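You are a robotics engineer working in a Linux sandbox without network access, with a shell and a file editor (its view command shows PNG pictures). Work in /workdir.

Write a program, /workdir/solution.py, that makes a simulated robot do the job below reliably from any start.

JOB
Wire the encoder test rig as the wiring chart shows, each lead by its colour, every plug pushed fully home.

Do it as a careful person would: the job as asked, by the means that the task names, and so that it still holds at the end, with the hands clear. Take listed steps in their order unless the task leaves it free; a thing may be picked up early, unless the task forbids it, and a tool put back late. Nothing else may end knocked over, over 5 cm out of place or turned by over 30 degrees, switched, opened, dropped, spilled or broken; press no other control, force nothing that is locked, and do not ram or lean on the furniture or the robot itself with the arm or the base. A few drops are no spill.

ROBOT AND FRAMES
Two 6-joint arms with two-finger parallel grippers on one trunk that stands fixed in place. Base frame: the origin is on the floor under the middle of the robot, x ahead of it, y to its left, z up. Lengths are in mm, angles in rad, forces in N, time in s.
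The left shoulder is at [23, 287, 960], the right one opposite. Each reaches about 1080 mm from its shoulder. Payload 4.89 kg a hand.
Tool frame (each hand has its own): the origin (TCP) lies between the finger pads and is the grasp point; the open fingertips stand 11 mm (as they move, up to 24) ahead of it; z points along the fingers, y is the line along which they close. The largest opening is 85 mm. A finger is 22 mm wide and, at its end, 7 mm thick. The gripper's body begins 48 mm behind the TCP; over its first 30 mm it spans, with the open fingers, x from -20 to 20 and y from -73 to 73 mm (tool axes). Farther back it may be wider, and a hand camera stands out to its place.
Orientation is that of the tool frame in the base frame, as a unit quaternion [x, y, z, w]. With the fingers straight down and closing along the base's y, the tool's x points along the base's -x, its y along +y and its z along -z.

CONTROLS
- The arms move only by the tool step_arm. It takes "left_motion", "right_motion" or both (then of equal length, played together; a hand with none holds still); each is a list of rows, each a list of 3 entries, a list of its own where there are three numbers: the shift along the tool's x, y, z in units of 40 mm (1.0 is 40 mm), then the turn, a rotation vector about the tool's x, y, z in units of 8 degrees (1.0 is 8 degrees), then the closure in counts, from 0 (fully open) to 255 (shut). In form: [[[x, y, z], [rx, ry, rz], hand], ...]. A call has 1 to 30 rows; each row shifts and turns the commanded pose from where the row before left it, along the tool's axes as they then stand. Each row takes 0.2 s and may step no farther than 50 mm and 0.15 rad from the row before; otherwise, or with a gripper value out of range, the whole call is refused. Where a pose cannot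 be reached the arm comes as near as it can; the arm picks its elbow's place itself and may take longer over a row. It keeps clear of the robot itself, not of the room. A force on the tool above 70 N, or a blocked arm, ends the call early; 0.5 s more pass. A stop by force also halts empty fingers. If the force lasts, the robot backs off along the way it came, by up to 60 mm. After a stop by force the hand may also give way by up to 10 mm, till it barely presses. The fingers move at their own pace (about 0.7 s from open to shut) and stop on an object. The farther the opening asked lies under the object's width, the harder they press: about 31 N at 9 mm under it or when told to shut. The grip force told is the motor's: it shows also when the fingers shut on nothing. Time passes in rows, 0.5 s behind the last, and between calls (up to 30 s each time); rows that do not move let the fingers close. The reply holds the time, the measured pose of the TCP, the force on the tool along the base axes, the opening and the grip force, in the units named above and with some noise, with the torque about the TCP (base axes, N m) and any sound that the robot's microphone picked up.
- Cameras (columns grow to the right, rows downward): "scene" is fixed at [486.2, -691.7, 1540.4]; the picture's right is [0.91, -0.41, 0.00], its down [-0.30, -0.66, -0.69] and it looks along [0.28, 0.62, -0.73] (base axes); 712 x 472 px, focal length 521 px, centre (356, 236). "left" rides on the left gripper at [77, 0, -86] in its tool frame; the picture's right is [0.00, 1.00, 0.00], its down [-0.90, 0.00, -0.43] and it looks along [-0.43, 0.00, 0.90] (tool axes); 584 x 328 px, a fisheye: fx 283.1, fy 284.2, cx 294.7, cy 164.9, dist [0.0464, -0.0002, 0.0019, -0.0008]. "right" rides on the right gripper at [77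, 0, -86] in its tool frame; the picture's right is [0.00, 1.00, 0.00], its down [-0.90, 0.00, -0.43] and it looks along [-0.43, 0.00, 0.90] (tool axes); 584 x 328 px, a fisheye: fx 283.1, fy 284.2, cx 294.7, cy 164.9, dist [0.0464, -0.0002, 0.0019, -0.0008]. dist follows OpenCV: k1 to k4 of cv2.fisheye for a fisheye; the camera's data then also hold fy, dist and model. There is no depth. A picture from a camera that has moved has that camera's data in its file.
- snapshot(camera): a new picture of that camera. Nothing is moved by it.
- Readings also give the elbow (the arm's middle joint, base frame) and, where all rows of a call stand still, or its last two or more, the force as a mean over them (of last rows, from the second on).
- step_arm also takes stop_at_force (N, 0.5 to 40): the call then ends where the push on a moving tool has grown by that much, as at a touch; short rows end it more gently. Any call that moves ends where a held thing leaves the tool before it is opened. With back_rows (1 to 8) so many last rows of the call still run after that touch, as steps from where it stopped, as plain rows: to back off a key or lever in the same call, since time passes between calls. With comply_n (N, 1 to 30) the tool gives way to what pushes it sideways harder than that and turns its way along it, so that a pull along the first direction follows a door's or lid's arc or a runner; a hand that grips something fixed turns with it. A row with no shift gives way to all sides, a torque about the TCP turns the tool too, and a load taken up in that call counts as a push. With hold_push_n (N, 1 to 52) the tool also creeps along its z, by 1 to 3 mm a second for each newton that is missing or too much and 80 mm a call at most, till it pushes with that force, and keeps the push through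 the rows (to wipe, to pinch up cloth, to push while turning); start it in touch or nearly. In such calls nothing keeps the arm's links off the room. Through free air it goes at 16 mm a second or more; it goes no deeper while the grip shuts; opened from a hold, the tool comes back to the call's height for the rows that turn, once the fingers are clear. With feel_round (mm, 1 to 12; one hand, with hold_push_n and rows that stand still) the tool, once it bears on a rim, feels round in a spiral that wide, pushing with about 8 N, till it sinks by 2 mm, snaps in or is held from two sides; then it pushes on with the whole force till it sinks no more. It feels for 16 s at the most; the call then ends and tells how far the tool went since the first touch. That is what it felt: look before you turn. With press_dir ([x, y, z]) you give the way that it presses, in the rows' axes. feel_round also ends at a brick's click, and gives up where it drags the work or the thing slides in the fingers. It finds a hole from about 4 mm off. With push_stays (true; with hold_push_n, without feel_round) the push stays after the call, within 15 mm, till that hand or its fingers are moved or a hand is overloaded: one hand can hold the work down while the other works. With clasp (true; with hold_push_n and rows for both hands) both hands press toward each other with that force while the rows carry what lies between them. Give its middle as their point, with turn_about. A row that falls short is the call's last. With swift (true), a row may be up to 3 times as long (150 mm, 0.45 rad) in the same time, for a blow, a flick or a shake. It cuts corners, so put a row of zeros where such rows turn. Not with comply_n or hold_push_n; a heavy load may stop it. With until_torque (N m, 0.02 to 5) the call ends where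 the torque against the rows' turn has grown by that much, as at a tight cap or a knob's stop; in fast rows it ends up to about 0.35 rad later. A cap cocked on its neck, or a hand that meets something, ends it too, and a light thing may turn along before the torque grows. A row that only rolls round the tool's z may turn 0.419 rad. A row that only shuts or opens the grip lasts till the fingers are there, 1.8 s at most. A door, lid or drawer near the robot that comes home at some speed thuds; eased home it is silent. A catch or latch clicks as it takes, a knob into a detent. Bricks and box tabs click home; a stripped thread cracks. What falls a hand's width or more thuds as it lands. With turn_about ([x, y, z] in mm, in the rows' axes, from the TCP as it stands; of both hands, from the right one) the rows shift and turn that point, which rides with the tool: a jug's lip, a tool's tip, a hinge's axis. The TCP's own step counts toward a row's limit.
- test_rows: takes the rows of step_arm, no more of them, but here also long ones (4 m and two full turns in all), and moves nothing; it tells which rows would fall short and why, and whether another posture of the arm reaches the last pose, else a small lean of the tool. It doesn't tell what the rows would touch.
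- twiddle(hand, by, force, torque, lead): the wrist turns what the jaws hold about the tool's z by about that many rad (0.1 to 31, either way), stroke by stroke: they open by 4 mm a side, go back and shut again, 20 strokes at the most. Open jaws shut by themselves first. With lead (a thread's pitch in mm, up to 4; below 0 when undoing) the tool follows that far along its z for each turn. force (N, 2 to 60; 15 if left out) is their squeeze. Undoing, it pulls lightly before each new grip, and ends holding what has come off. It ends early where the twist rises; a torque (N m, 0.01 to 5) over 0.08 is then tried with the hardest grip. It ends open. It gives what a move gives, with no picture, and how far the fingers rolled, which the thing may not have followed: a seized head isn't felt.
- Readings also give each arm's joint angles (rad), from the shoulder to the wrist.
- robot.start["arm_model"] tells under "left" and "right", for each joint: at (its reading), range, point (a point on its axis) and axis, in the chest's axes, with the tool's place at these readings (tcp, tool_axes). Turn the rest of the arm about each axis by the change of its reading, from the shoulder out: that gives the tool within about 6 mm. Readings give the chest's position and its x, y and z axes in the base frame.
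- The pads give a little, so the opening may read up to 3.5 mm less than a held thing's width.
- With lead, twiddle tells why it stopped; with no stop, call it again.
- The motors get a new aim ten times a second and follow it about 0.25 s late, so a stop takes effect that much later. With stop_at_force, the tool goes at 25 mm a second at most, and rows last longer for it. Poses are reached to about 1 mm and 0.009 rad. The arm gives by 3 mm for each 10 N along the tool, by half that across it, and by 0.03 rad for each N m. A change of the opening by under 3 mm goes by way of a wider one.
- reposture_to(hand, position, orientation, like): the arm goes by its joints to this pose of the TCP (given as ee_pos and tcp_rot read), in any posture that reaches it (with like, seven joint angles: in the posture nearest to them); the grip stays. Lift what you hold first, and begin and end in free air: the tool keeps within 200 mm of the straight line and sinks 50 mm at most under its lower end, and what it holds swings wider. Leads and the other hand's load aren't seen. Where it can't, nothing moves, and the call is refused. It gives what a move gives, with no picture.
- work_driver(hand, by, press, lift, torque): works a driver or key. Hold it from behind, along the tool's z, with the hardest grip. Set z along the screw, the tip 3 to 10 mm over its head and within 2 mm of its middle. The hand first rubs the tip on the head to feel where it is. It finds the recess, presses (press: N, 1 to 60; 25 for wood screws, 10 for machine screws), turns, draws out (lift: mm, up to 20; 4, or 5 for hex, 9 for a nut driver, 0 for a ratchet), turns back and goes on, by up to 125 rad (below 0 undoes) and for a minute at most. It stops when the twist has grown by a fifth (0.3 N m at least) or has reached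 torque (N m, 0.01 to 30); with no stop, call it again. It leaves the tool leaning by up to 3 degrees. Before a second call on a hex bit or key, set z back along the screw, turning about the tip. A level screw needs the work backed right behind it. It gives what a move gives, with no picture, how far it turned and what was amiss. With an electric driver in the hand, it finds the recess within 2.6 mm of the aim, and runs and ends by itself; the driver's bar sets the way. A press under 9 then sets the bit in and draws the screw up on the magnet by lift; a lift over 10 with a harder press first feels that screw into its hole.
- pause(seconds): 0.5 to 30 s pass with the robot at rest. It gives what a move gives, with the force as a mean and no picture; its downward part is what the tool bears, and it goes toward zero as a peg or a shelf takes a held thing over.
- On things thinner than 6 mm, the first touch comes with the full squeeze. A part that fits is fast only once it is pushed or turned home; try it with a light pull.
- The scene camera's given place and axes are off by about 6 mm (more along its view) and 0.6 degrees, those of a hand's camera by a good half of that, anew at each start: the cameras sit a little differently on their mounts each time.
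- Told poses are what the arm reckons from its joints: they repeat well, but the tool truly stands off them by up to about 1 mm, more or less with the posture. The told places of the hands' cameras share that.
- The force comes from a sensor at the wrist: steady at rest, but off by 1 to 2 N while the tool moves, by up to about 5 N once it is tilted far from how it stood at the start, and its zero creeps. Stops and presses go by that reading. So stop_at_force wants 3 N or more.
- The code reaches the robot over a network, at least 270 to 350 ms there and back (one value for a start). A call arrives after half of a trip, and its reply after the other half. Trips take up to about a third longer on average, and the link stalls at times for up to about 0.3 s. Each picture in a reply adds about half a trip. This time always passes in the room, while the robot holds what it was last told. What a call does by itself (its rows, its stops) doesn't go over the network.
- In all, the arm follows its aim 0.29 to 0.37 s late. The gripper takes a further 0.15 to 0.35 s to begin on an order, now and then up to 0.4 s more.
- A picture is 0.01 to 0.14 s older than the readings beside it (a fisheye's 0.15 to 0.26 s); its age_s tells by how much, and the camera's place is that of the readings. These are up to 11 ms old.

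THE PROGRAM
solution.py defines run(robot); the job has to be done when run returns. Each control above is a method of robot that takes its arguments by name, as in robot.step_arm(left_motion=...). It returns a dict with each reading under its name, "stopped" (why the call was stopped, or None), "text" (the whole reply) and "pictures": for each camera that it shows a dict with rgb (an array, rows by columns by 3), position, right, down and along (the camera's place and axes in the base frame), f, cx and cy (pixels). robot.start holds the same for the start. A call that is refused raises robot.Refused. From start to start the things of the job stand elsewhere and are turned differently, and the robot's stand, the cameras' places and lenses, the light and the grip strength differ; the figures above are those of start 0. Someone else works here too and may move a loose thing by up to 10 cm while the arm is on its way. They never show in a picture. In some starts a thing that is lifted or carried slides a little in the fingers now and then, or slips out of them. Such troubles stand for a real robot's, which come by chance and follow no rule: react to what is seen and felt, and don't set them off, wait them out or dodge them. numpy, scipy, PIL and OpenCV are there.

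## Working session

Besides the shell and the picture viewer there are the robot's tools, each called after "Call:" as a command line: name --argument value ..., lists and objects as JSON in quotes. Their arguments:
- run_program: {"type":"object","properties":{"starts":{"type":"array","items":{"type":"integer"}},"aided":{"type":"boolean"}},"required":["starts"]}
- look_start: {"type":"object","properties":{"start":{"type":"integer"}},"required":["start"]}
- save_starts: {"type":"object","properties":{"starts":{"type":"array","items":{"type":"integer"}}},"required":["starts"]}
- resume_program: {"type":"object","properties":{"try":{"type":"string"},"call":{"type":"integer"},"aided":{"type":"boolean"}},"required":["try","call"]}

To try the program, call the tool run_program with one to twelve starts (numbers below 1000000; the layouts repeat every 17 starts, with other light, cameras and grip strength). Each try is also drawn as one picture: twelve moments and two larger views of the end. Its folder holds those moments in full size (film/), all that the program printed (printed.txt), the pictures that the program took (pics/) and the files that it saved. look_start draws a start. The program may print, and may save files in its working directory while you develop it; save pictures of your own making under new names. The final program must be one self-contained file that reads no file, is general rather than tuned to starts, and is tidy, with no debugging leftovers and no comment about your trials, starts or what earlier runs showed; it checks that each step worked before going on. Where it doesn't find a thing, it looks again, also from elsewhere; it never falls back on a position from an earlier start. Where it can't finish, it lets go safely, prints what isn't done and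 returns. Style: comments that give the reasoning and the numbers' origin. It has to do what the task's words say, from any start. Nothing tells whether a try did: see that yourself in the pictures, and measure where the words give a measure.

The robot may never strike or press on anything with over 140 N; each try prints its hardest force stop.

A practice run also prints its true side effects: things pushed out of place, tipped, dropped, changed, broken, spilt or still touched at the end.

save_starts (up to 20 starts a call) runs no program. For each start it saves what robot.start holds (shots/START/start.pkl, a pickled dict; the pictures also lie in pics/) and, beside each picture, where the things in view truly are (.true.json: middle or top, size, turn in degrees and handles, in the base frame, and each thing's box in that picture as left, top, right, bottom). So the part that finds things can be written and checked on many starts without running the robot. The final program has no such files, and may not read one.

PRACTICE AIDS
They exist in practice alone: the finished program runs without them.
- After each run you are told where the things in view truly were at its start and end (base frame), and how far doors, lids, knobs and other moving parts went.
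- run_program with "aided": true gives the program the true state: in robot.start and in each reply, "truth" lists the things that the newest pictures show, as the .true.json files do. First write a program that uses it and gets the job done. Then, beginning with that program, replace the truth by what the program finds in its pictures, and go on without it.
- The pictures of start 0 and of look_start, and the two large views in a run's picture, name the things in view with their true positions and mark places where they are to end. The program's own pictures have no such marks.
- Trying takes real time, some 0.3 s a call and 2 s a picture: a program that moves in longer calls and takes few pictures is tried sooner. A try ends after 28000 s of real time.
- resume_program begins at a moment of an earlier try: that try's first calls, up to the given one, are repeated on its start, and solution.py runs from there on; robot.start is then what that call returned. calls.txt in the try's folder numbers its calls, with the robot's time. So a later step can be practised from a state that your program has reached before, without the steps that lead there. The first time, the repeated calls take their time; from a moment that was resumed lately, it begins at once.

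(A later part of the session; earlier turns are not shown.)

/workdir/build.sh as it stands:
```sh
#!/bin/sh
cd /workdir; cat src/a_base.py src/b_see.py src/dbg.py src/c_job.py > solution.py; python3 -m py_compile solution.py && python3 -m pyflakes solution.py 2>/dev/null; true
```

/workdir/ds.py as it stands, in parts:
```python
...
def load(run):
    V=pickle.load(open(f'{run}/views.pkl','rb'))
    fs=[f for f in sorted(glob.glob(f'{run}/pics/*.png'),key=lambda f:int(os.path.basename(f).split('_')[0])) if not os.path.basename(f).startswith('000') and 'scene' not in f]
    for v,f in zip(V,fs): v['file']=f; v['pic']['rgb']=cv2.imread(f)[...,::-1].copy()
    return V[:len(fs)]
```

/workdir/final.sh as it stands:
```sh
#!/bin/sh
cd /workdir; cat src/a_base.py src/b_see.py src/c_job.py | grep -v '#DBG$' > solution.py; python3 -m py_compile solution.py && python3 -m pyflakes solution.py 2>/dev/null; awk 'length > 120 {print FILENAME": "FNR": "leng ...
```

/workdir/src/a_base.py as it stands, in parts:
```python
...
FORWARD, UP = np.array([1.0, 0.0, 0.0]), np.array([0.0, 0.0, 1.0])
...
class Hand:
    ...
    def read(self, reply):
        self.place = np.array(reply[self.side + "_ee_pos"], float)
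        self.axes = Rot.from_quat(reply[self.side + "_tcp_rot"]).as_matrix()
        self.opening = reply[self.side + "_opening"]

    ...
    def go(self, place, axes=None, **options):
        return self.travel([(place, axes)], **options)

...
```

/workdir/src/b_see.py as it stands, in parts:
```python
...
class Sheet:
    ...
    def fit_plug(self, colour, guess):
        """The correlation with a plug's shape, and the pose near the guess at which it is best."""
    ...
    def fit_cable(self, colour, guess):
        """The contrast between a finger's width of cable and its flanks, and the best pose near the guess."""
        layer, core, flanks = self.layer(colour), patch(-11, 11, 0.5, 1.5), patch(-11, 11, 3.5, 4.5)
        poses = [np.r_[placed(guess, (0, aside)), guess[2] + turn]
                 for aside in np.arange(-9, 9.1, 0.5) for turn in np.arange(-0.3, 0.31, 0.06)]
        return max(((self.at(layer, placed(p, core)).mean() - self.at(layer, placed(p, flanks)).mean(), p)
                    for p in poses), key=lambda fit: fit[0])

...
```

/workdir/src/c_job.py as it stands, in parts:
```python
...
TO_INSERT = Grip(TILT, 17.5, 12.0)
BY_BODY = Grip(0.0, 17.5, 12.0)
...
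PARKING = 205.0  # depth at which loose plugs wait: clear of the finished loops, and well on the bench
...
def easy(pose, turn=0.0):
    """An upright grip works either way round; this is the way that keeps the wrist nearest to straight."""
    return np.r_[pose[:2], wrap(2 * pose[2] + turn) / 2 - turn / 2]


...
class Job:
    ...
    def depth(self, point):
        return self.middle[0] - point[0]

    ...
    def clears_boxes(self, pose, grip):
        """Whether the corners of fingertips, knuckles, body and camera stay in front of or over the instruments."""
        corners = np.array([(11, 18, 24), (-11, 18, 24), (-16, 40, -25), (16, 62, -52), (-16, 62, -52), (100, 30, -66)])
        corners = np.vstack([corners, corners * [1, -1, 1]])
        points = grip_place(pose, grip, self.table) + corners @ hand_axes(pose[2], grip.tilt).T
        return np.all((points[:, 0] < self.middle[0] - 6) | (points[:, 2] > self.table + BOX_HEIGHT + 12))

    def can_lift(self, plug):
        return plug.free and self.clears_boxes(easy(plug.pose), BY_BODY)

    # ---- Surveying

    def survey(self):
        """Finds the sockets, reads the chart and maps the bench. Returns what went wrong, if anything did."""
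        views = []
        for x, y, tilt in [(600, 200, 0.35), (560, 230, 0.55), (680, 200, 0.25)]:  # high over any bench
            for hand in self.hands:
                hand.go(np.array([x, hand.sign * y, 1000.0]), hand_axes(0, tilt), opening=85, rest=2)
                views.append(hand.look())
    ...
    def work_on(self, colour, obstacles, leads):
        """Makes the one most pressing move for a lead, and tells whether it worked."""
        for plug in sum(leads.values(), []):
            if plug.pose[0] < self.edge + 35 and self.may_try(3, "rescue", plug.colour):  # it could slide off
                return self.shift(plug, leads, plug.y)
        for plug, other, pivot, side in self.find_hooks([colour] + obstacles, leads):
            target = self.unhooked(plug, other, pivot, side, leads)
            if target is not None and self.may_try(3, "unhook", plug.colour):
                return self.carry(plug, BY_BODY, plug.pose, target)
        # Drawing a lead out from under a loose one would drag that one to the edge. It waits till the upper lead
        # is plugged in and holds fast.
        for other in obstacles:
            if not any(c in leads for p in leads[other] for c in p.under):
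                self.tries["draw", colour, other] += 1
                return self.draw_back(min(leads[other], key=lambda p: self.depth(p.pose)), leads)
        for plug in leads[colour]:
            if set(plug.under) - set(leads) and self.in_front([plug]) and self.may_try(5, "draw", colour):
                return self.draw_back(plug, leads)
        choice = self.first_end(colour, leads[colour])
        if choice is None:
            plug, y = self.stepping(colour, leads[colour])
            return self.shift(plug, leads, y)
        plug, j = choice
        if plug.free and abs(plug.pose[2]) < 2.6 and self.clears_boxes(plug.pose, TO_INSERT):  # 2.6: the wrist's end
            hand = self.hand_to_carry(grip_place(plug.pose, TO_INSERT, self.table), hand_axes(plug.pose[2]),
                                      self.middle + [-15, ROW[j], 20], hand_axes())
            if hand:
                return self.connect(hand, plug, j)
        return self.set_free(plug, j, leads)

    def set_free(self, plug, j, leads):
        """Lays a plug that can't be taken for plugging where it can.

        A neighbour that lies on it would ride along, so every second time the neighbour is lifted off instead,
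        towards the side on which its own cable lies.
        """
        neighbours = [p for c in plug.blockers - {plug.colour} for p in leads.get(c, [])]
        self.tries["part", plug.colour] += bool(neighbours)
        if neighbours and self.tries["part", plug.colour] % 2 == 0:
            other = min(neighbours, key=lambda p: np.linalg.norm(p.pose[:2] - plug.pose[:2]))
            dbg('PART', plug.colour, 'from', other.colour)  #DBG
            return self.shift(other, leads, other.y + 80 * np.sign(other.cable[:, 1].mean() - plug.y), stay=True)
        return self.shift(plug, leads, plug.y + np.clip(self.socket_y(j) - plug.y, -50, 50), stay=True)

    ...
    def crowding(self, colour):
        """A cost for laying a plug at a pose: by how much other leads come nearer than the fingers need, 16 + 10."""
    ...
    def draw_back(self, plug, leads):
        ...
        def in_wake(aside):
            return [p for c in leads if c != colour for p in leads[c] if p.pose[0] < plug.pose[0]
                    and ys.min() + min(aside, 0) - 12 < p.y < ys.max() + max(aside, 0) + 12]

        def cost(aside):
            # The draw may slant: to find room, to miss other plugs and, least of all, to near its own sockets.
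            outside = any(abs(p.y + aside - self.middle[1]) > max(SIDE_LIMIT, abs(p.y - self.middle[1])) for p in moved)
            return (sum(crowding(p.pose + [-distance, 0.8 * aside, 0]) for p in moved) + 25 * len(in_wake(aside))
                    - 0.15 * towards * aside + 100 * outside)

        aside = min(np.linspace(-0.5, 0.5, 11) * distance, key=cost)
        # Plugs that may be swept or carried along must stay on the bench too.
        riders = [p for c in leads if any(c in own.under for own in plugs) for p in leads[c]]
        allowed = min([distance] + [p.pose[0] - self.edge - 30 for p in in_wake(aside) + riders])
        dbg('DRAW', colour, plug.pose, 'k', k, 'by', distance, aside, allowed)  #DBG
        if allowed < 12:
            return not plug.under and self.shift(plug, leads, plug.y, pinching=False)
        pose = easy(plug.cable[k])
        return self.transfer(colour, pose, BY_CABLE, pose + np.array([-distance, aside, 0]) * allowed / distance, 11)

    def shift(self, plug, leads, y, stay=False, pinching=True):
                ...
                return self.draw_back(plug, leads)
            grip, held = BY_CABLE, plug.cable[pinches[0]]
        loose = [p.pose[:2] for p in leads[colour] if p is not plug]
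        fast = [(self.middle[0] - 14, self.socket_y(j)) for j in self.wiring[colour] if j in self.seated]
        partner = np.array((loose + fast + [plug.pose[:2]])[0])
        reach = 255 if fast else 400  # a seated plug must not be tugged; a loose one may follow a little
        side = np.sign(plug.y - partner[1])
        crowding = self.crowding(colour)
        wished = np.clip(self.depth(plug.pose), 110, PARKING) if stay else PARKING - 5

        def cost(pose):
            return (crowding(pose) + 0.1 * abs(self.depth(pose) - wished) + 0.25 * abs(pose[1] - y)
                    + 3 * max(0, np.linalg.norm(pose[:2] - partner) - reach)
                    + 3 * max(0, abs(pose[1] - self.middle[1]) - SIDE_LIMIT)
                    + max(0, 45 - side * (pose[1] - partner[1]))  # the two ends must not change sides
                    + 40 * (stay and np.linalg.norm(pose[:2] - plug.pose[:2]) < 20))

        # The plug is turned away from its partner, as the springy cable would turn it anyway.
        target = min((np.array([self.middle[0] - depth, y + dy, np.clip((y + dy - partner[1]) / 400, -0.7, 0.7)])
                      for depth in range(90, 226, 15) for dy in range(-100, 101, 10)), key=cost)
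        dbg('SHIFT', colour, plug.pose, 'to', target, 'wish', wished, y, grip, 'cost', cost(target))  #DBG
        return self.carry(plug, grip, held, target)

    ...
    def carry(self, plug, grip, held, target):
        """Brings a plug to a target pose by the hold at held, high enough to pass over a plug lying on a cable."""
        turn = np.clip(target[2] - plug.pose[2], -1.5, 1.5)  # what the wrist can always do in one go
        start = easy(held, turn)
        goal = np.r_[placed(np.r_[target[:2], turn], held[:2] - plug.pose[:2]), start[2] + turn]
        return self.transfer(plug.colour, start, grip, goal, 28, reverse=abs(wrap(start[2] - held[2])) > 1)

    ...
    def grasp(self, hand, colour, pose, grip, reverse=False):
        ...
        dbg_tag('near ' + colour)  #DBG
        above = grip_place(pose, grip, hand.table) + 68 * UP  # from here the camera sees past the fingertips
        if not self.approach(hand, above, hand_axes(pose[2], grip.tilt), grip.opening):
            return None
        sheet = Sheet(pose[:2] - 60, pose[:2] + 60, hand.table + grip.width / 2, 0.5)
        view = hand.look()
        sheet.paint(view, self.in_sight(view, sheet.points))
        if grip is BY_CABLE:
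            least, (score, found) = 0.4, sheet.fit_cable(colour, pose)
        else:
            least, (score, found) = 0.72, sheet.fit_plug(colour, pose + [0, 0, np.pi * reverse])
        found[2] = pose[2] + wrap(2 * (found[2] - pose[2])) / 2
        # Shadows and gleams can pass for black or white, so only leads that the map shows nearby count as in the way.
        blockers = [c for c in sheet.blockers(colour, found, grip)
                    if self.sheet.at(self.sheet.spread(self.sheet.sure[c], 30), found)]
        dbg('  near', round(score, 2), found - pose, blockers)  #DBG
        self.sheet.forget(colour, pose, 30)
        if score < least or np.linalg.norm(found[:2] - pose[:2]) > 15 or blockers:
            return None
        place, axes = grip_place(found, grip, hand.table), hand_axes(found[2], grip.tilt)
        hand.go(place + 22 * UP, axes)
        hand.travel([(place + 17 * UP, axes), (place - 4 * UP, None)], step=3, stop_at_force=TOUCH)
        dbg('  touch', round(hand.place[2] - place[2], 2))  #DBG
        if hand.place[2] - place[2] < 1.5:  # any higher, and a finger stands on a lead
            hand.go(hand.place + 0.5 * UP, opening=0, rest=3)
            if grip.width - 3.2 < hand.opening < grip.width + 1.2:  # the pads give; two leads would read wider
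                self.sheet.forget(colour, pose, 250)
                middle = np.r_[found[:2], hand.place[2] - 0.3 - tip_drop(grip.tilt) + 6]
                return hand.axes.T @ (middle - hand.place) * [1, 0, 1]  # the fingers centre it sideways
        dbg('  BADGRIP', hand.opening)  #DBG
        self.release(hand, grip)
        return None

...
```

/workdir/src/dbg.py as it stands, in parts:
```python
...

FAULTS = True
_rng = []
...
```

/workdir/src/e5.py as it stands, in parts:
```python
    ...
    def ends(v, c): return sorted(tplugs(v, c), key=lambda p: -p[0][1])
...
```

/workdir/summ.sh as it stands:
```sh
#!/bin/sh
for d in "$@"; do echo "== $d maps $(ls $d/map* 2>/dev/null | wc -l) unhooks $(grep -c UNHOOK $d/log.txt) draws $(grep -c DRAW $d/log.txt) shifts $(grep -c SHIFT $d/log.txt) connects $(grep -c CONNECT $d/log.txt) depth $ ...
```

View /workdir/v/a.png

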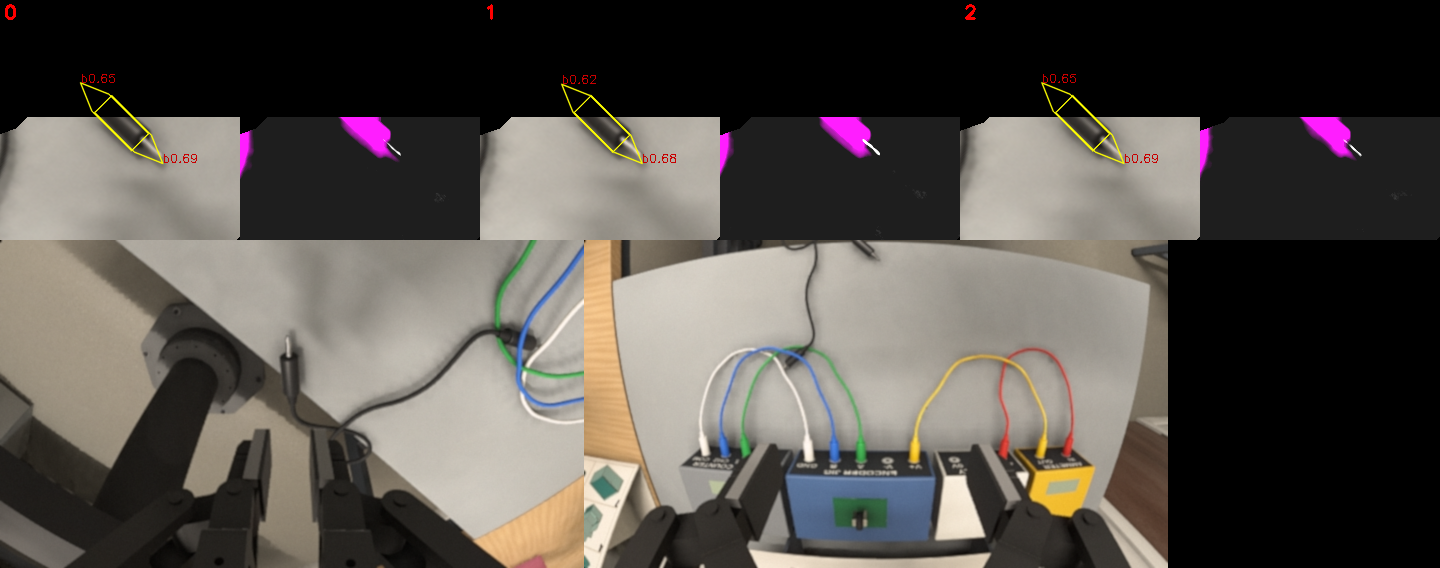

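```bash
cd /workdir && python3 - <<'EOF'
p='src/c_job.py'; s=open(p).read()
def rep(a,b):
    global s
    assert s.count(a)==1,(a,s.count(a)); s=s.replace(a,b)
rep("""    def can_lift(self, plug):
        return plug.free and self.clears_boxes(easy(plug.pose), BY_BODY)
""","""    def can_lift(self, plug):
        return plug.free and self.clears_boxes(easy(plug.pose), BY_BODY)

    def overhangs(self, pose):
        \"\"\"Whether a plug may reach past the front edge, where the map ends. Then only part of it is seen.\"\"\"
        return pose[0] < self.edge + 25

    def leeway(self, plugs):
        \"\"\"How far these plugs may be dragged towards the front edge and still lie 30 on the bench.\"\"\"
        return min((p.pose[0] - self.edge - 30 for p in plugs), default=np.inf)
""")
rep("""        A neighbour that lies on it would ride along, so every second time the neighbour is lifted off instead,
        towards the side on which its own cable lies.
        \"\"\"
        neighbours = [p for c in plug.blockers - {plug.colour} for p in leads.get(c, [])]
        self.tries["part", plug.colour] += bool(neighbours)
        if neighbours and self.tries["part", plug.colour] % 2 == 0:
            other = min(neighbours, key=lambda p: np.linalg.norm(p.pose[:2] - plug.pose[:2]))
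""","""        Another plug that lies across its neck would ride along, so every second time that one is lifted off
        instead, towards the side on which its own cable lies.
        \"\"\"
        neighbours = [p for c in sorted(plug.blockers - {plug.colour}) for p in leads.get(c, [])
                      if np.linalg.norm(p.pose[:2] - plug.pose[:2]) < 42]  # a plug's length
        self.tries["part", plug.colour] += bool(neighbours)
        if neighbours and self.tries["part", plug.colour] % 2 == 0:
            other = neighbours[0]
""")
rep("""        # Plugs that may be swept or carried along must stay on the bench too.
        riders = [p for c in leads if any(c in own.under for own in plugs) for p in leads[c]]
        allowed = min([distance] + [p.pose[0] - self.edge - 30 for p in in_wake(aside) + riders])
""","""        riders = [p for c in leads if any(c in own.under for own in plugs) for p in leads[c]]
        allowed = min(distance, self.leeway(in_wake(aside) + riders))
""")
rep("""        wished = np.clip(self.depth(plug.pose), 110, PARKING) if stay else PARKING - 5

        def cost(pose):
            return (crowding(pose) + 0.1 * abs(self.depth(pose) - wished) + 0.25 * abs(pose[1] - y)
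""","""        wished = np.clip(self.depth(plug.pose), 110, PARKING) if stay else PARKING - 5
        # Leads that lie on this cable, and plugs that lie against it, may be dragged along.
        dragged = [p for c in leads if c != colour for p in leads[c]
                   if c in plug.under or np.linalg.norm(plug.path - p.pose[:2], axis=1).min() < 25]
        deepest = self.depth(plug.pose) + max(self.leeway(dragged), 0)

        def cost(pose):
            return (crowding(pose) + 0.1 * abs(self.depth(pose) - wished) + 0.25 * abs(pose[1] - y)
                    + 3 * max(0, self.depth(pose) - deepest)
""")
rep("""        turn = np.clip(target[2] - plug.pose[2], -1.5, 1.5)  # what the wrist can always do in one go
""","""        # The wrist can always turn by 1.5 in one go. Of a half seen plug it isn't known which way it points.
        turn = 0.0 if self.overhangs(plug.pose) else np.clip(target[2] - plug.pose[2], -1.5, 1.5)
""")
rep("""            least, (score, found) = 0.72, sheet.fit_plug(colour, pose + [0, 0, np.pi * reverse])
""","""            least = 0.5 if self.overhangs(pose) else 0.72
            score, found = sheet.fit_plug(colour, pose + [0, 0, np.pi * reverse])
""")
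rep("""            least, (score, found) = 0.4, sheet.fit_cable(colour, pose)
""","""            least = 0.4
            score, found = sheet.fit_cable(colour, pose)
""")
rep("""            hand.go(hand.place + 0.5 * UP, opening=0, rest=3)
""","""            # The fingers shut just clear of the bench, also where they came down beside its edge.
            hand.go(np.r_[hand.place[:2], max(hand.place[2] + 0.5, place[2] - 0.5)], opening=0, rest=3)
""")
rep("""        if plug.free and abs(plug.pose[2]) < 2.6 and self.clears_boxes(plug.pose, TO_INSERT):  # 2.6: the wrist's end
""","""        if (plug.free and not self.overhangs(plug.pose) and self.clears_boxes(plug.pose, TO_INSERT)
                and abs(plug.pose[2]) < 2.6):  # the end of the wrist's range
""")
rep("""'wish', wished, y, grip, 'cost', cost(target))""","""'wish', wished, y, 'deepest', deepest, grip, 'cost', cost(target))""")
open(p,'w').write(s)
EOF
sed -i 's/^FAULTS = True/FAULTS = False/' src/dbg.py; ./final.sh; ./build.sh
```

```text
1267 solution.py
```

Call:
run_program --starts '[8533,8550,8567,8584,8601,8520,8522,8531,8536,8529,8524,8521]'

```text
start 8533: the program ran to its end; ended at 1038 s after 486 calls; force stops 0; side effects: none; picture: runs/020_start8533/film.png
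truly, at the start (base frame, mm): yellow test lead middle [659.0, 442.0, 742.0]; yellow test plug middle [766.0, 433.0, 746.0], turned -118.0 degrees; yellow test plug middle [727.0, 359.0, 746.0], turned -118.0 degrees; red test lead middle [563.0, 156.0, 742.0]; red test plug middle [651.0, 218.0, 746.0], turned -78.0 degrees; red test plug middle [667.0, 139.0, 746.0], turned -75.0 degrees; green test lead middle [550.0, 104.0, 744.0]; green test plug middle [653.0, 86.0, 746.0], turned -122.0 degrees; green test plug middle [616.0, 18.0, 746.0], turned -125.0 degrees; black test lead middle [637.0, 48.0, 744.0]; black test plug middle [736.0, 102.0, 746.0], turned -117.0 degrees; black test plug middle [696.0, 29.0, 746.0], turned -118.0 degrees; white test lead middle [636.0, -93.0, 742.0]; white test plug middle [739.0, -64.0, 746.0], turned -97.0 degrees; white test plug middle [728.0, -147.0, 746.0], turned -97.0 degrees; blue test lead middle [581.0, -302.0, 742.0]
truly, at the end (base frame, mm): yellow test lead middle [691.0, 208.0, 757.0]; yellow test plug middle [778.0, 304.0, 772.0], turned -91.0 degrees; yellow test plug middle [778.0, 111.0, 772.0], turned -90.0 degrees; red test lead middle [683.0, 295.0, 755.0]; red test plug middle [778.0, 354.0, 772.0], turned -91.0 degrees; red test plug middle [778.0, 240.0, 772.0], turned -89.0 degrees; green test lead middle [687.0, -44.0, 756.0]; green test plug middle [778.0, 39.0, 772.0], turned -89.0 degrees; green test plug middle [778.0, -128.0, 772.0], turned -91.0 degrees; black test lead middle [716.0, 72.0, 757.0]; black test plug middle [778.0, 168.0, 772.0], turned -91.0 degrees; black test plug middle [778.0, 75.0, 772.0], turned -90.0 degrees; white test lead middle [688.0, -117.0, 756.0]; white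 test plug middle [778.0, -33.0, 772.0], turned -90.0 degrees; white test plug middle [778.0, -200.0, 772.0], turned -90.0 degrees; blue test lead middle [687.0, -81.0, 758.0]
All twelve plugs are home.

start 8550: the program ran to its end; ended at 1023 s after 470 calls; force stops 0; side effects: none; picture: runs/020_start8550/film.png
truly, at the start (base frame, mm): yellow test lead middle [659.0, 442.0, 742.0]; yellow test plug middle [766.0, 433.0, 746.0], turned -118.0 degrees; yellow test plug middle [727.0, 359.0, 746.0], turned -118.0 degrees; red test lead middle [563.0, 156.0, 742.0]; red test plug middle [651.0, 218.0, 746.0], turned -78.0 degrees; red test plug middle [667.0, 139.0, 746.0], turned -75.0 degrees; green test lead middle [550.0, 104.0, 744.0]; green test plug middle [653.0, 86.0, 746.0], turned -122.0 degrees; green test plug middle [616.0, 18.0, 746.0], turned -125.0 degrees; black test lead middle [637.0, 48.0, 744.0]; black test plug middle [736.0, 102.0, 746.0], turned -117.0 degrees; black test plug middle [696.0, 29.0, 746.0], turned -118.0 degrees; white test lead middle [636.0, -93.0, 742.0]; white test plug middle [739.0, -64.0, 746.0], turned -97.0 degrees; white test plug middle [728.0, -147.0, 746.0], turned -97.0 degrees; blue test lead middle [581.0, -302.0, 742.0]
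truly, at the end (base frame, mm): yellow test lead middle [690.0, 208.0, 760.0]; yellow test plug middle [778.0, 304.0, 772.0], turned -90.0 degrees; yellow test plug middle [778.0, 111.0, 772.0], turned -90.0 degrees; red test lead middle [683.0, 297.0, 756.0]; red test plug middle [778.0, 354.0, 772.0], turned -91.0 degrees; red test plug middle [778.0, 240.0, 772.0], turned -90.0 degrees; green test lead middle [687.0, -44.0, 757.0]; green test plug middle [778.0, 39.0, 772.0], turned -90.0 degrees; green test plug middle [778.0, -128.0, 772.0], turned -91.0 degrees; black test lead middle [700.0, 87.0, 757.0]; black test plug middle [778.0, 168.0, 772.0], turned -91.0 degrees; black test plug middle [778.0, 75.0, 772.0], turned -90.0 degrees; white test lead middle [688.0, -117.0, 755.0]; white test plug middle [778.0, -33.0, 772.0], turned -90.0 degrees; white test plug middle [778.0, -200.0, 772.0], turned -90.0 degrees; blue test lead middle [686.0, -81.0, 758.0]
All twelve plugs are home.

start 8567: the program ran to its end; ended at 1026 s after 477 calls; force stops 0; side effects: none; picture: runs/020_start8567/film.png
truly, at the start (base frame, mm): yellow test lead middle [659.0, 442.0, 742.0]; yellow test plug middle [766.0, 433.0, 746.0], turned -118.0 degrees; yellow test plug middle [727.0, 359.0, 746.0], turned -118.0 degrees; red test lead middle [563.0, 156.0, 742.0]; red test plug middle [651.0, 218.0, 746.0], turned -78.0 degrees; red test plug middle [667.0, 139.0, 746.0], turned -75.0 degrees; green test lead middle [550.0, 104.0, 744.0]; green test plug middle [653.0, 86.0, 746.0], turned -122.0 degrees; green test plug middle [616.0, 18.0, 746.0], turned -125.0 degrees; black test lead middle [637.0, 48.0, 744.0]; black test plug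 middle [736.0, 102.0, 746.0], turned -117.0 degrees; black test plug middle [696.0, 29.0, 746.0], turned -118.0 degrees; white test lead middle [636.0, -93.0, 742.0]; white test plug middle [739.0, -64.0, 746.0], turned -97.0 degrees; white test plug middle [728.0, -147.0, 746.0], turned -97.0 degrees; blue test lead middle [581.0, -302.0, 742.0]
truly, at the end (base frame, mm): yellow test lead middle [692.0, 208.0, 755.0]; yellow test plug middle [778.0, 304.0, 772.0], turned -90.0 degrees; yellow test plug middle [778.0, 111.0, 772.0], turned -90.0 degrees; red test lead middle [683.0, 299.0, 756.0]; red test plug middle [778.0, 354.0, 772.0], turned -91.0 degrees; red test plug middle [778.0, 240.0, 772.0], turned -90.0 degrees; green test lead middle [687.0, -45.0, 756.0]; green test plug middle [778.0, 39.0, 772.0], turned -89.0 degrees; green test plug middle [778.0, -128.0, 772.0], turned -91.0 degrees; black test lead middle [702.0, 80.0, 757.0]; black test plug middle [778.0, 168.0, 772.0], turned -89.0 degrees; black test plug middle [778.0, 75.0, 772.0], turned -90.0 degrees; white test lead middle [687.0, -117.0, 756.0]; white test plug middle [778.0, -33.0, 772.0], turned -89.0 degrees; white test plug middle [778.0, -200.0, 772.0], turned -90.0 degrees; blue test lead middle [686.0, -80.0, 758.0]
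All twelve plugs are home.

start 8584: the program ran to its end; ended at 971 s after 467 calls; force stops 0; side effects: none; picture: runs/020_start8584/film.png
truly, at the start (base frame, mm): yellow test lead middle [659.0, 442.0, 742.0]; yellow test plug middle [766.0, 433.0, 746.0], turned -118.0 degrees; yellow test plug middle [727.0, 359.0, 746.0], turned -118.0 degrees; red test lead middle [563.0, 156.0, 742.0]; red test plug middle [651.0, 218.0, 746.0], turned -78.0 degrees; red test plug middle [667.0, 139.0, 746.0], turned -75.0 degrees; green test lead middle [550.0, 104.0, 744.0]; green test plug middle [653.0, 86.0, 746.0], turned -122.0 degrees; green test plug middle [616.0, 18.0, 746.0], turned -125.0 degrees; black test lead middle [637.0, 48.0, 744.0]; black test plug middle [736.0, 102.0, 746.0], turned -117.0 degrees; black test plug middle [696.0, 29.0, 746.0], turned -118.0 degrees; white test lead middle [636.0, -93.0, 742.0]; white test plug middle [739.0, -64.0, 746.0], turned -97.0 degrees; white test plug middle [728.0, -147.0, 746.0], turned -97.0 degrees; blue test lead middle [581.0, -302.0, 742.0]
truly, at the end (base frame, mm): yellow test lead middle [691.0, 208.0, 758.0]; yellow test plug middle [778.0, 304.0, 772.0], turned -91.0 degrees; yellow test plug middle [778.0, 111.0, 772.0], turned -90.0 degrees; red test lead middle [683.0, 297.0, 755.0]; red test plug middle [778.0, 354.0, 772.0], turned -91.0 degrees; red test plug middle [778.0, 240.0, 772.0], turned -90.0 degrees; green test lead middle [687.0, -44.0, 756.0]; green test plug middle [778.0, 39.0, 772.0], turned -89.0 degrees; green test plug middle [778.0, -128.0, 772.0], turned -91.0 degrees; black test lead middle [716.0, 71.0, 757.0]; black test plug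 middle [778.0, 168.0, 772.0], turned -90.0 degrees; black test plug middle [778.0, 75.0, 772.0], turned -90.0 degrees; white test lead middle [688.0, -117.0, 755.0]; white test plug middle [778.0, -33.0, 772.0], turned -90.0 degrees; white test plug middle [778.0, -200.0, 772.0], turned -91.0 degrees; blue test lead middle [686.0, -81.0, 757.0]
All twelve plugs are home.

start 8601: the program ran to its end; ended at 1086 s after 517 calls; force stops 0; side effects: none; picture: runs/020_start8601/film.png
truly, at the start (base frame, mm): yellow test lead middle [659.0, 442.0, 742.0]; yellow test plug middle [766.0, 433.0, 746.0], turned -118.0 degrees; yellow test plug middle [727.0, 359.0, 746.0], turned -118.0 degrees; red test lead middle [563.0, 156.0, 742.0]; red test plug middle [651.0, 218.0, 746.0], turned -78.0 degrees; red test plug middle [667.0, 139.0, 746.0], turned -75.0 degrees; green test lead middle [550.0, 104.0, 744.0]; green test plug middle [653.0, 86.0, 746.0], turned -122.0 degrees; green test plug middle [616.0, 18.0, 746.0], turned -125.0 degrees; black test lead middle [637.0, 48.0, 744.0]; black test plug middle [736.0, 102.0, 746.0], turned -117.0 degrees; black test plug middle [696.0, 29.0, 746.0], turned -118.0 degrees; white test lead middle [636.0, -93.0, 742.0]; white test plug middle [739.0, -64.0, 746.0], turned -97.0 degrees; white test plug middle [728.0, -147.0, 746.0], turned -97.0 degrees; blue test lead middle [581.0, -302.0, 742.0]
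truly, at the end (base frame, mm): yellow test lead middle [691.0, 209.0, 757.0]; yellow test plug middle [778.0, 304.0, 772.0], turned -90.0 degrees; yellow test plug middle [778.0, 111.0, 772.0], turned -91.0 degrees; red test lead middle [683.0, 304.0, 755.0]; red test plug middle [778.0, 354.0, 772.0], turned -91.0 degrees; red test plug middle [778.0, 240.0, 772.0], turned -91.0 degrees; green test lead middle [687.0, -44.0, 756.0]; green test plug middle [778.0, 39.0, 772.0], turned -90.0 degrees; green test plug middle [778.0, -128.0, 772.0], turned -91.0 degrees; black test lead middle [704.0, 131.0, 757.0]; black test plug middle [778.0, 75.0, 772.0], turned -91.0 degrees; black test plug middle [778.0, 168.0, 772.0], turned -91.0 degrees; white test lead middle [688.0, -117.0, 755.0]; white test plug middle [778.0, -33.0, 772.0], turned -91.0 degrees; white test plug middle [778.0, -200.0, 772.0], turned -91.0 degrees; blue test lead middle [687.0, -80.0, 757.0]
All twelve plugs are home.

start 8520: the program ran to its end; ended at 906 s after 425 calls; force stops 0; side effects: none; picture: runs/020_start8520/film.png
truly, at the start (base frame, mm): yellow test lead middle [742.0, 212.0, 742.0]; yellow test plug middle [840.0, 256.0, 746.0], turned -89.0 degrees; yellow test plug middle [842.0, 172.0, 746.0], turned -89.0 degrees; red test lead middle [646.0, 95.0, 742.0]; red test plug middle [754.0, 97.0, 746.0], turned -112.0 degrees; red test plug middle [722.0, 20.0, 746.0], turned -112.0 degrees; green test lead middle [713.0, -192.0, 745.0]; green test plug middle [789.0, -116.0, 746.0], turned -68.0 degrees; green test plug middle [820.0, -193.0, 746.0], turned -69.0 degrees; black test lead middle [717.0, -190.0, 743.0]; black test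 plug middle [819.0, -154.0, 746.0], turned -90.0 degrees; black test plug middle [813.0, -238.0, 746.0], turned -93.0 degrees; white test lead middle [675.0, -305.0, 742.0]; white test plug middle [780.0, -283.0, 746.0], turned -101.0 degrees; white test plug middle [764.0, -366.0, 746.0], turned -101.0 degrees; blue test lead middle [765.0, -543.0, 742.0]
truly, at the end (base frame, mm): yellow test lead middle [790.0, 7.0, 759.0]; yellow test plug middle [878.0, 104.0, 772.0], turned -89.0 degrees; yellow test plug middle [878.0, -89.0, 772.0], turned -90.0 degrees; red test lead middle [783.0, 97.0, 756.0]; red test plug middle [878.0, 154.0, 772.0], turned -89.0 degrees; red test plug middle [878.0, 40.0, 772.0], turned -89.0 degrees; green test lead middle [788.0, -245.0, 755.0]; green test plug middle [878.0, -161.0, 772.0], turned -91.0 degrees; green test plug middle [878.0, -328.0, 772.0], turned -90.0 degrees; black test lead middle [782.0, -76.0, 756.0]; black test plug middle [878.0, -32.0, 772.0], turned -91.0 degrees; black test plug middle [878.0, -125.0, 772.0], turned -91.0 degrees; white test lead middle [788.0, -317.0, 756.0]; white test plug middle [878.0, -233.0, 772.0], turned -90.0 degrees; white test plug middle [878.0, -400.0, 772.0], turned -90.0 degrees; blue test lead middle [787.0, -281.0, 757.0]
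All twelve plugs are home.

start 8522: the program ran to its end; ended at 968 s after 451 calls; force stops 0; side effects: none; picture: runs/020_start8522/film.png
truly, at the start (base frame, mm): yellow test lead middle [725.0, 236.0, 742.0]; yellow test plug middle [831.0, 254.0, 746.0], turned -104.0 degrees; yellow test plug middle [811.0, 172.0, 746.0], turned -104.0 degrees; red test lead middle [730.0, 85.0, 743.0]; red test plug middle [825.0, 133.0, 746.0], turned -84.0 degrees; red test plug middle [833.0, 54.0, 746.0], turned -89.0 degrees; green test lead middle [722.0, 14.0, 744.0]; green test plug middle [823.0, -13.0, 746.0], turned -126.0 degrees; green test plug middle [783.0, -73.0, 746.0], turned -126.0 degrees; black test lead middle [704.0, -119.0, 742.0]; black test plug middle [808.0, -146.0, 746.0], turned -127.0 degrees; black test plug middle [756.0, -212.0, 746.0], turned -127.0 degrees; white test lead middle [738.0, -285.0, 742.0]; white test plug middle [827.0, -225.0, 746.0], turned -79.0 degrees; white test plug middle [843.0, -308.0, 746.0], turned -79.0 degrees; blue test lead middle [755.0, -495.0, 742.0]
truly, at the end (base frame, mm): yellow test lead middle [790.0, 9.0, 759.0]; yellow test plug middle [878.0, 104.0, 772.0], turned -89.0 degrees; yellow test plug middle [878.0, -88.0, 772.0], turned -91.0 degrees; red test lead middle [783.0, 96.0, 755.0]; red test plug middle [878.0, 154.0, 772.0], turned -89.0 degrees; red test plug middle [878.0, 40.0, 772.0], turned -89.0 degrees; green test lead middle [788.0, -243.0, 756.0]; green test plug middle [878.0, -160.0, 772.0], turned -90.0 degrees; green test plug middle [879.0, -328.0, 772.0], turned -90.0 degrees; black test lead middle [782.0, -78.0, 755.0]; black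 test plug middle [878.0, -31.0, 772.0], turned -91.0 degrees; black test plug middle [879.0, -125.0, 772.0], turned -90.0 degrees; white test lead middle [788.0, -316.0, 755.0]; white test plug middle [879.0, -233.0, 772.0], turned -90.0 degrees; white test plug middle [878.0, -399.0, 772.0], turned -91.0 degrees; blue test lead middle [787.0, -279.0, 757.0]
All twelve plugs are home.

start 8531: the program ran to its end; ended at 1057 s after 491 calls; force stops 0; side effects: none; picture: runs/020_start8531/film.png
truly, at the start (base frame, mm): yellow test lead middle [634.0, 346.0, 742.0]; yellow test plug middle [732.0, 391.0, 746.0], turned -89.0 degrees; yellow test plug middle [734.0, 306.0, 746.0], turned -89.0 degrees; red test lead middle [648.0, 195.0, 744.0]; red test plug middle [734.0, 259.0, 746.0], turned -76.0 degrees; red test plug middle [754.0, 177.0, 746.0], turned -76.0 degrees; green test lead middle [627.0, 133.0, 743.0]; green test plug middle [734.0, 120.0, 746.0], turned -119.0 degrees; green test plug middle [692.0, 48.0, 746.0], turned -120.0 degrees; black test lead middle [665.0, -69.0, 742.0]; black test plug middle [746.0, 1.0, 746.0], turned -72.0 degrees; black test plug middle [772.0, -79.0, 746.0], turned -72.0 degrees; white test lead middle [680.0, -175.0, 742.0]; white test plug middle [785.0, -153.0, 746.0], turned -101.0 degrees; white test plug middle [768.0, -235.0, 746.0], turned -101.0 degrees; blue test lead middle [680.0, -376.0, 742.0]
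truly, at the end (base frame, mm): yellow test lead middle [740.0, 159.0, 759.0]; yellow test plug middle [828.0, 254.0, 772.0], turned -91.0 degrees; yellow test plug middle [828.0, 61.0, 772.0], turned -91.0 degrees; red test lead middle [733.0, 248.0, 755.0]; red test plug middle [828.0, 304.0, 772.0], turned -91.0 degrees; red test plug middle [828.0, 190.0, 772.0], turned -89.0 degrees; green test lead middle [738.0, -95.0, 756.0]; green test plug middle [828.0, -11.0, 772.0], turned -90.0 degrees; green test plug middle [828.0, -178.0, 772.0], turned -90.0 degrees; black test lead middle [732.0, 72.0, 755.0]; black test plug middle [828.0, 118.0, 772.0], turned -90.0 degrees; black test plug middle [828.0, 25.0, 772.0], turned -89.0 degrees; white test lead middle [738.0, -166.0, 755.0]; white test plug middle [828.0, -83.0, 772.0], turned -90.0 degrees; white test plug middle [828.0, -250.0, 772.0], turned -91.0 degrees; blue test lead middle [737.0, -130.0, 758.0]
All twelve plugs are home.

start 8536: the program ran to its end; ended at 883 s after 428 calls; force stops 0; side effects: none; picture: runs/020_start8536/film.png
truly, at the start (base frame, mm): yellow test lead middle [589.0, 245.0, 742.0]; yellow test plug middle [662.0, 324.0, 746.0], turned -66.0 degrees; yellow test plug middle [696.0, 247.0, 746.0], turned -66.0 degrees; red test lead middle [628.0, 54.0, 742.0]; red test plug middle [706.0, 117.0, 746.0], turned -82.0 degrees; red test plug middle [740.0, 36.0, 746.0], turned -77.0 degrees; green test lead middle [615.0, 42.0, 743.0]; green test plug middle [715.0, 83.0, 746.0], turned -86.0 degrees; green test plug middle [713.0, -1.0, 746.0], turned -90.0 degrees; black test lead middle [632.0, -52.0, 742.0]; black test plug middle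 [739.0, -47.0, 746.0], turned -110.0 degrees; black test plug middle [710.0, -126.0, 746.0], turned -110.0 degrees; white test lead middle [616.0, -269.0, 742.0]; white test plug middle [691.0, -192.0, 746.0], turned -67.0 degrees; white test plug middle [724.0, -269.0, 746.0], turned -67.0 degrees; blue test lead middle [570.0, -318.0, 744.0]
truly, at the end (base frame, mm): yellow test lead middle [690.0, 109.0, 760.0]; yellow test plug middle [778.0, 204.0, 772.0], turned -90.0 degrees; yellow test plug middle [778.0, 12.0, 772.0], turned -91.0 degrees; red test lead middle [683.0, 198.0, 756.0]; red test plug middle [778.0, 254.0, 772.0], turned -90.0 degrees; red test plug middle [778.0, 141.0, 772.0], turned -91.0 degrees; green test lead middle [687.0, -145.0, 757.0]; green test plug middle [778.0, -61.0, 772.0], turned -90.0 degrees; green test plug middle [778.0, -228.0, 772.0], turned -90.0 degrees; black test lead middle [682.0, 23.0, 756.0]; black test plug middle [778.0, 68.0, 772.0], turned -89.0 degrees; black test plug middle [778.0, -25.0, 772.0], turned -89.0 degrees; white test lead middle [688.0, -215.0, 755.0]; white test plug middle [778.0, -133.0, 772.0], turned -90.0 degrees; white test plug middle [779.0, -300.0, 772.0], turned -90.0 degrees; blue test lead middle [687.0, -181.0, 756.0]
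All twelve plugs are home.

start 8529: the program ran to its end; ended at 967 s after 452 calls; force stops 0; side effects: none; picture: runs/020_start8529/film.png
truly, at the start (base frame, mm): yellow test lead middle [625.0, 385.0, 742.0]; yellow test plug middle [725.0, 424.0, 746.0], turned -92.0 degrees; yellow test plug middle [722.0, 340.0, 746.0], turned -92.0 degrees; red test lead middle [588.0, 233.0, 742.0]; red test plug middle [681.0, 287.0, 746.0], turned -83.0 degrees; red test plug middle [691.0, 204.0, 746.0], turned -83.0 degrees; green test lead middle [616.0, 118.0, 744.0]; green test plug middle [707.0, 166.0, 746.0], turned -86.0 degrees; green test plug middle [722.0, 94.0, 746.0], turned -85.0 degrees; black test lead middle [668.0, 105.0, 742.0]; black test plug middle [774.0, 123.0, 746.0], turned -105.0 degrees; black test plug middle [753.0, 41.0, 746.0], turned -98.0 degrees; white test lead middle [559.0, -26.0, 741.0]; white test plug middle [660.0, 9.0, 746.0], turned -94.0 degrees; white test plug middle [655.0, -74.0, 746.0], turned -94.0 degrees; blue test lead middle [641.0, -311.0, 742.0]
truly, at the end (base frame, mm): yellow test lead middle [740.0, 209.0, 759.0]; yellow test plug middle [828.0, 304.0, 772.0], turned -91.0 degrees; yellow test plug middle [828.0, 111.0, 772.0], turned -91.0 degrees; red test lead middle [733.0, 298.0, 756.0]; red test plug middle [828.0, 354.0, 772.0], turned -91.0 degrees; red test plug middle [828.0, 240.0, 772.0], turned -90.0 degrees; green test lead middle [737.0, -45.0, 756.0]; green test plug middle [828.0, 39.0, 772.0], turned -91.0 degrees; green test plug middle [828.0, -128.0, 772.0], turned -91.0 degrees; black test lead middle [732.0, 119.0, 756.0]; black test plug middle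 [828.0, 168.0, 772.0], turned -90.0 degrees; black test plug middle [828.0, 75.0, 772.0], turned -91.0 degrees; white test lead middle [738.0, -117.0, 756.0]; white test plug middle [828.0, -33.0, 772.0], turned -91.0 degrees; white test plug middle [828.0, -200.0, 772.0], turned -91.0 degrees; blue test lead middle [737.0, -80.0, 758.0]
All twelve plugs are home.

start 8524: the program ran to its end; ended at 999 s after 472 calls; force stops 0; side effects: none; picture: runs/020_start8524/film.png
truly, at the start (base frame, mm): yellow test lead middle [730.0, 355.0, 742.0]; yellow test plug middle [829.0, 398.0, 746.0], turned -89.0 degrees; yellow test plug middle [830.0, 314.0, 746.0], turned -89.0 degrees; red test lead middle [720.0, 175.0, 742.0]; red test plug middle [790.0, 256.0, 746.0], turned -64.0 degrees; red test plug middle [827.0, 180.0, 746.0], turned -64.0 degrees; green test lead middle [726.0, 56.0, 743.0]; green test plug middle [813.0, 118.0, 746.0], turned -77.0 degrees; green test plug middle [831.0, 36.0, 746.0], turned -78.0 degrees; black test lead middle [740.0, 20.0, 742.0]; black test plug middle [830.0, 78.0, 746.0], turned -80.0 degrees; black test plug middle [845.0, -5.0, 746.0], turned -80.0 degrees; white test lead middle [722.0, -197.0, 742.0]; white test plug middle [819.0, -152.0, 746.0], turned -88.0 degrees; white test plug middle [822.0, -236.0, 746.0], turned -88.0 degrees; blue test lead middle [760.0, -338.0, 742.0]
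truly, at the end (base frame, mm): yellow test lead middle [791.0, 158.0, 759.0]; yellow test plug middle [878.0, 254.0, 772.0], turned -90.0 degrees; yellow test plug middle [878.0, 61.0, 772.0], turned -90.0 degrees; red test lead middle [783.0, 247.0, 755.0]; red test plug middle [878.0, 304.0, 772.0], turned -91.0 degrees; red test plug middle [878.0, 190.0, 772.0], turned -89.0 degrees; green test lead middle [789.0, -99.0, 757.0]; green test plug middle [878.0, -11.0, 772.0], turned -91.0 degrees; green test plug middle [878.0, -178.0, 772.0], turned -91.0 degrees; black test lead middle [782.0, 72.0, 756.0]; black test plug middle [878.0, 118.0, 772.0], turned -91.0 degrees; black test plug middle [878.0, 25.0, 772.0], turned -89.0 degrees; white test lead middle [788.0, -166.0, 755.0]; white test plug middle [878.0, -83.0, 772.0], turned -90.0 degrees; white test plug middle [878.0, -250.0, 772.0], turned -89.0 degrees; blue test lead middle [787.0, -131.0, 758.0]
All twelve plugs are home.

start 8521: the program ran to its end; ended at 953 s after 423 calls; force stops 0; side effects: none; picture: runs/020_start8521/film.png
truly, at the start (base frame, mm): yellow test lead middle [707.0, 249.0, 742.0]; yellow test plug middle [783.0, 324.0, 746.0], turned -68.0 degrees; yellow test plug middle [814.0, 246.0, 746.0], turned -68.0 degrees; red test lead middle [598.0, 135.0, 742.0]; red test plug middle [705.0, 129.0, 746.0], turned -117.0 degrees; red test plug middle [667.0, 54.0, 746.0], turned -117.0 degrees; green test lead middle [646.0, 16.0, 744.0]; green test plug middle [738.0, 49.0, 746.0], turned -86.0 degrees; green test plug middle [744.0, -35.0, 746.0], turned -86.0 degrees; black test lead middle [659.0, -99.0, 742.0]; black test plug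 middle [764.0, -119.0, 746.0], turned -124.0 degrees; black test plug middle [717.0, -189.0, 746.0], turned -124.0 degrees; white test lead middle [698.0, -246.0, 742.0]; white test plug middle [798.0, -205.0, 746.0], turned -90.0 degrees; white test plug middle [797.0, -289.0, 746.0], turned -90.0 degrees; blue test lead middle [766.0, -473.0, 742.0]
truly, at the end (base frame, mm): yellow test lead middle [740.0, 59.0, 759.0]; yellow test plug middle [828.0, 154.0, 772.0], turned -91.0 degrees; yellow test plug middle [828.0, -39.0, 772.0], turned -91.0 degrees; red test lead middle [733.0, 148.0, 755.0]; red test plug middle [828.0, 204.0, 772.0], turned -91.0 degrees; red test plug middle [828.0, 90.0, 772.0], turned -91.0 degrees; green test lead middle [740.0, -186.0, 758.0]; green test plug middle [828.0, -111.0, 772.0], turned -89.0 degrees; green test plug middle [828.0, -278.0, 772.0], turned -90.0 degrees; black test lead middle [732.0, -28.0, 755.0]; black test plug middle [828.0, 18.0, 772.0], turned -89.0 degrees; black test plug middle [828.0, -75.0, 772.0], turned -90.0 degrees; white test lead middle [738.0, -266.0, 755.0]; white test plug middle [828.0, -183.0, 772.0], turned -90.0 degrees; white test plug middle [828.0, -350.0, 772.0], turned -90.0 degrees; blue test lead middle [737.0, -233.0, 757.0]
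All twelve plugs are home.
```

```bash
cd /workdir && cp -r src old/src_020 && ./summ.sh runs/020* 2>&1 | cut -c1-230 | sed 's/press .*//' | grep -v '^$'; python3 - <<'EOF'
import re,glob,numpy as np,pickle
for r in sorted(glob.glob('runs/020*')):
    t=open(r+'/log.txt').read()
    V=pickle.load(open(r+'/views.pkl','rb')); px=V[-1]['sockets'][:,0].mean()
    P=[(float(a),float(b)) for a,b in re.findall(r"\('\w+', \[([-\d.]+), ([-\d.]+)\]",t)]
    F=[np.linalg.norm(eval(f)) for f in re.findall(r" F (\[.*?\])",t)]
    print(r[9:],'max depth %.0f'%(px-min(p[0] for p in P)),'max F %.0f'%max(F),'PART',t.count('PART'), 'thud',t.count('thud'))
EOF
```

```text
== runs/020_start8520 maps 25 unhooks 1 draws 3 shifts 2 connects 12 depth 12 calib 2 
== runs/020_start8521 maps 27 unhooks 0 draws 2 shifts 3 connects 12 depth 12 calib 2 
SEARCH blue 1;
== runs/020_start8522 maps 29 unhooks 1 draws 2 shifts 4 connects 12 depth 12 calib 2 
 depth [12.41 -0.58 0.13] False; CAUGHT True [-0.2 0.1 -0.2]; REGRIP depth2 [15.81 -0.28 0.63] 12.5 True;
== runs/020_start8524 maps 29 unhooks 0 draws 4 shifts 5 connects 13 depth 12 calib 2 
 near 0.9 [ 0.42 0.4 -0.02] ['green'];
== runs/020_start8529 maps 30 unhooks 0 draws 5 shifts 3 connects 12 depth 12 calib 2 
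 near 0.81 [-0.79 0.62 0.06] ['green'];
== runs/020_start8531 maps 32 unhooks 2 draws 4 shifts 4 connects 12 depth 12 calib 2 
SEARCH green 1;SEARCH green 2;
== runs/020_start8533 maps 31 unhooks 2 draws 5 shifts 5 connects 12 depth 12 calib 2 
 BADGRIP 11.2; near 0.8 [0. 0. 0.06] ['black']; near 0.86 [0. 0. 0.] ['black'];
== runs/020_start8536 maps 26 unhooks 0 draws 2 shifts 4 connects 12 depth 12 calib 2 
== runs/020_start8550 maps 29 unhooks 1 draws 3 shifts 4 connects 12 depth 12 calib 2 
== runs/020_start8567 maps 32 unhooks 0 draws 4 shifts 7 connects 13 depth 12 calib 2 
SEARCH yellow 1; near 0.78 [-0.28 0.42 -0.12] ['green']; near 0.81 [ 0.81 -0.59 0.12] ['green']; near 0.88 [0. 0. 0.] ['red'];
== runs/020_start8584 maps 29 unhooks 1 draws 2 shifts 5 connects 13 depth 12 calib 2 
SEARCH yellow 1;SEARCH black 1; BADGRIP 17.2;NUDGE green;
== runs/020_start8601 maps 30 unhooks 4 draws 2 shifts 7 connects 12 depth 12 calib 2 
 depth [11.16 -0.01 0.66] False; CAUGHT True [-0.1 0.2 -0.1]; REGRIP depth2 [15.96 0.09 0.06] 12.2 True;
start8520 max depth 226 max F 5 PART 0 thud 0
start8521 max depth 240 max F 4 PART 0 thud 0
start8522 max depth 237 max F 8 PART 0 thud 0
start8524 max depth 223 max F 4 PART 0 thud 0
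start8529 max depth 229 max F 4 PART 0 thud 0
start8531 max depth 232 max F 5 PART 0 thud 0
start8533 max depth 223 max F 4 PART 1 thud 0
start8536 max depth 248 max F 4 PART 0 thud 0
start8550 max depth 238 max F 10 PART 0 thud 0
start8567 max depth 214 max F 3 PART 0 thud 0
start8584 max depth 222 max F 4 PART 0 thud 0
start8601 max depth 245 max F 4 PART 0 thud 0
```

```bash
cd /workdir && ./final.sh && sed -n '/^# -* The job/,/# ---- Choosing/p' solution.py | sed -n 1,75p; grep -n -i -E "trial|start [0-9]|earlier run|debug|todo|open\(|pickle" solution.py
```

```text
1267 solution.py
# ---------------------------------------------------------------- The job

# A grip: the hand's tilt, the opening with which the fingers come down, and the width of what they take.
# About 3 mm of play a side cover the error of a near picture and still let the fingers in between close leads.
Grip = namedtuple("Grip", "tilt opening width")
TO_INSERT = Grip(TILT, 17.5, 12.0)
BY_BODY = Grip(0.0, 17.5, 12.0)
BY_CABLE = Grip(0.0, 11.0, 4.0)

TOUCH = 4.0  # a light touch, safely over the force sensor's noise
SNAG = 10.0  # more than a lead drags with while it is carried
HOLDS_PLUG = 10.0  # fingers that stand wider than this hold a plug's body
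PARKING = 205.0  # depth at which loose plugs wait: clear of the finished loops, and well on the bench
SIDE_LIMIT = 380.0  # no plug is laid farther from the row's middle; the bench ends at about 445
OUTLINE = np.array([[-45.0, -30, -14, 0, 14, 28], [0] * 6])  # points from a plug's cable to its pin's tip


def loop_depth(span):
    """How far a finished lead reaches out on the bench, from its length and the span between its sockets."""
    return 192 - 0.29 * span


def grip_place(pose, grip, table):
    """The TCP's place with the fingertips on the bench and the pads 3 mm behind a pose, 6 over the bench."""
    back = (tip_drop(grip.tilt) - 6) * np.tan(grip.tilt) + 3
    return np.r_[pose[:2], table + tip_drop(grip.tilt)] - back * heading(pose[2])


def easy(pose, turn=0.0):
    """An upright grip works either way round; this is the way that keeps the wrist nearest to straight."""
    return np.r_[pose[:2], wrap(2 * pose[2] + turn) / 2 - turn / 2]


class Plug:
    """A loose plug on the map, with its half of the cable."""

    def __init__(self, sheet, colour, pose):
        self.colour, self.pose, self.y = colour, pose, pose[1]
        self.blockers = sheet.blockers(colour, pose, TO_INSERT)
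        self.free = not self.blockers
        self.cable = sheet.trace(colour, pose)
        self.path = ndimage.zoom(np.vstack([pose, self.cable])[:, :2], (5, 1), order=1)  # in steps of about 1 mm
        self.covered = sheet.covers(colour, self.path)
        self.under = {c: int(steps[0] / 5) for c, steps in self.covered.items()}  # the first such step of the cable

    def direction(self, step):
        """The way to the plug at a step of the path."""
        return self.path[max(step - 15, 0)] - self.path[min(step + 20, len(self.path) - 1)]

    def unwind(self, left_end_seated):
        """Counts the yaw along the cable from the seated end, so that turning it to 0 leaves no twist in the loop."""
        far_end = self.cable[-1, 2] + wrap(np.pi - self.cable[-1, 2])
        self.pose[2] -= far_end + (np.pi if left_end_seated else -np.pi)


class Job:
    """What is known about the bench, and the moves. leads maps colours to their loose plugs, from left to right."""

    def __init__(self, robot):
        self.hands = [Hand(robot, "left"), Hand(robot, "right")]
        self.active = None  # the hand over the bench
        self.middle = self.table = self.edge = None  # the row's middle, the bench's z and the x of its front edge
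        self.sheet = self.viewed = None  # the map, and the y from which it was last painted
        self.wiring = None  # the two sockets of each colour, the left one first
        self.current = None  # the colour in work
        self.seated = set()  # sockets that hold their plug
        self.felt = {}  # for each socket, the hand that pressed its plug and how far the plug stood out
        self.spoilt = []  # poses at which a grip failed since a lead was last moved
        self.tries = Counter()  # bounds every kind of retry

    # ---- Moving about

    def park(self, hand):
        hand.travel([(np.r_[hand.place[:2], max(hand.place[2], 900)], None),
                     (np.array([520.0, hand.sign * 450, 1000]), hand_axes(0, 0))], rest=0)
```

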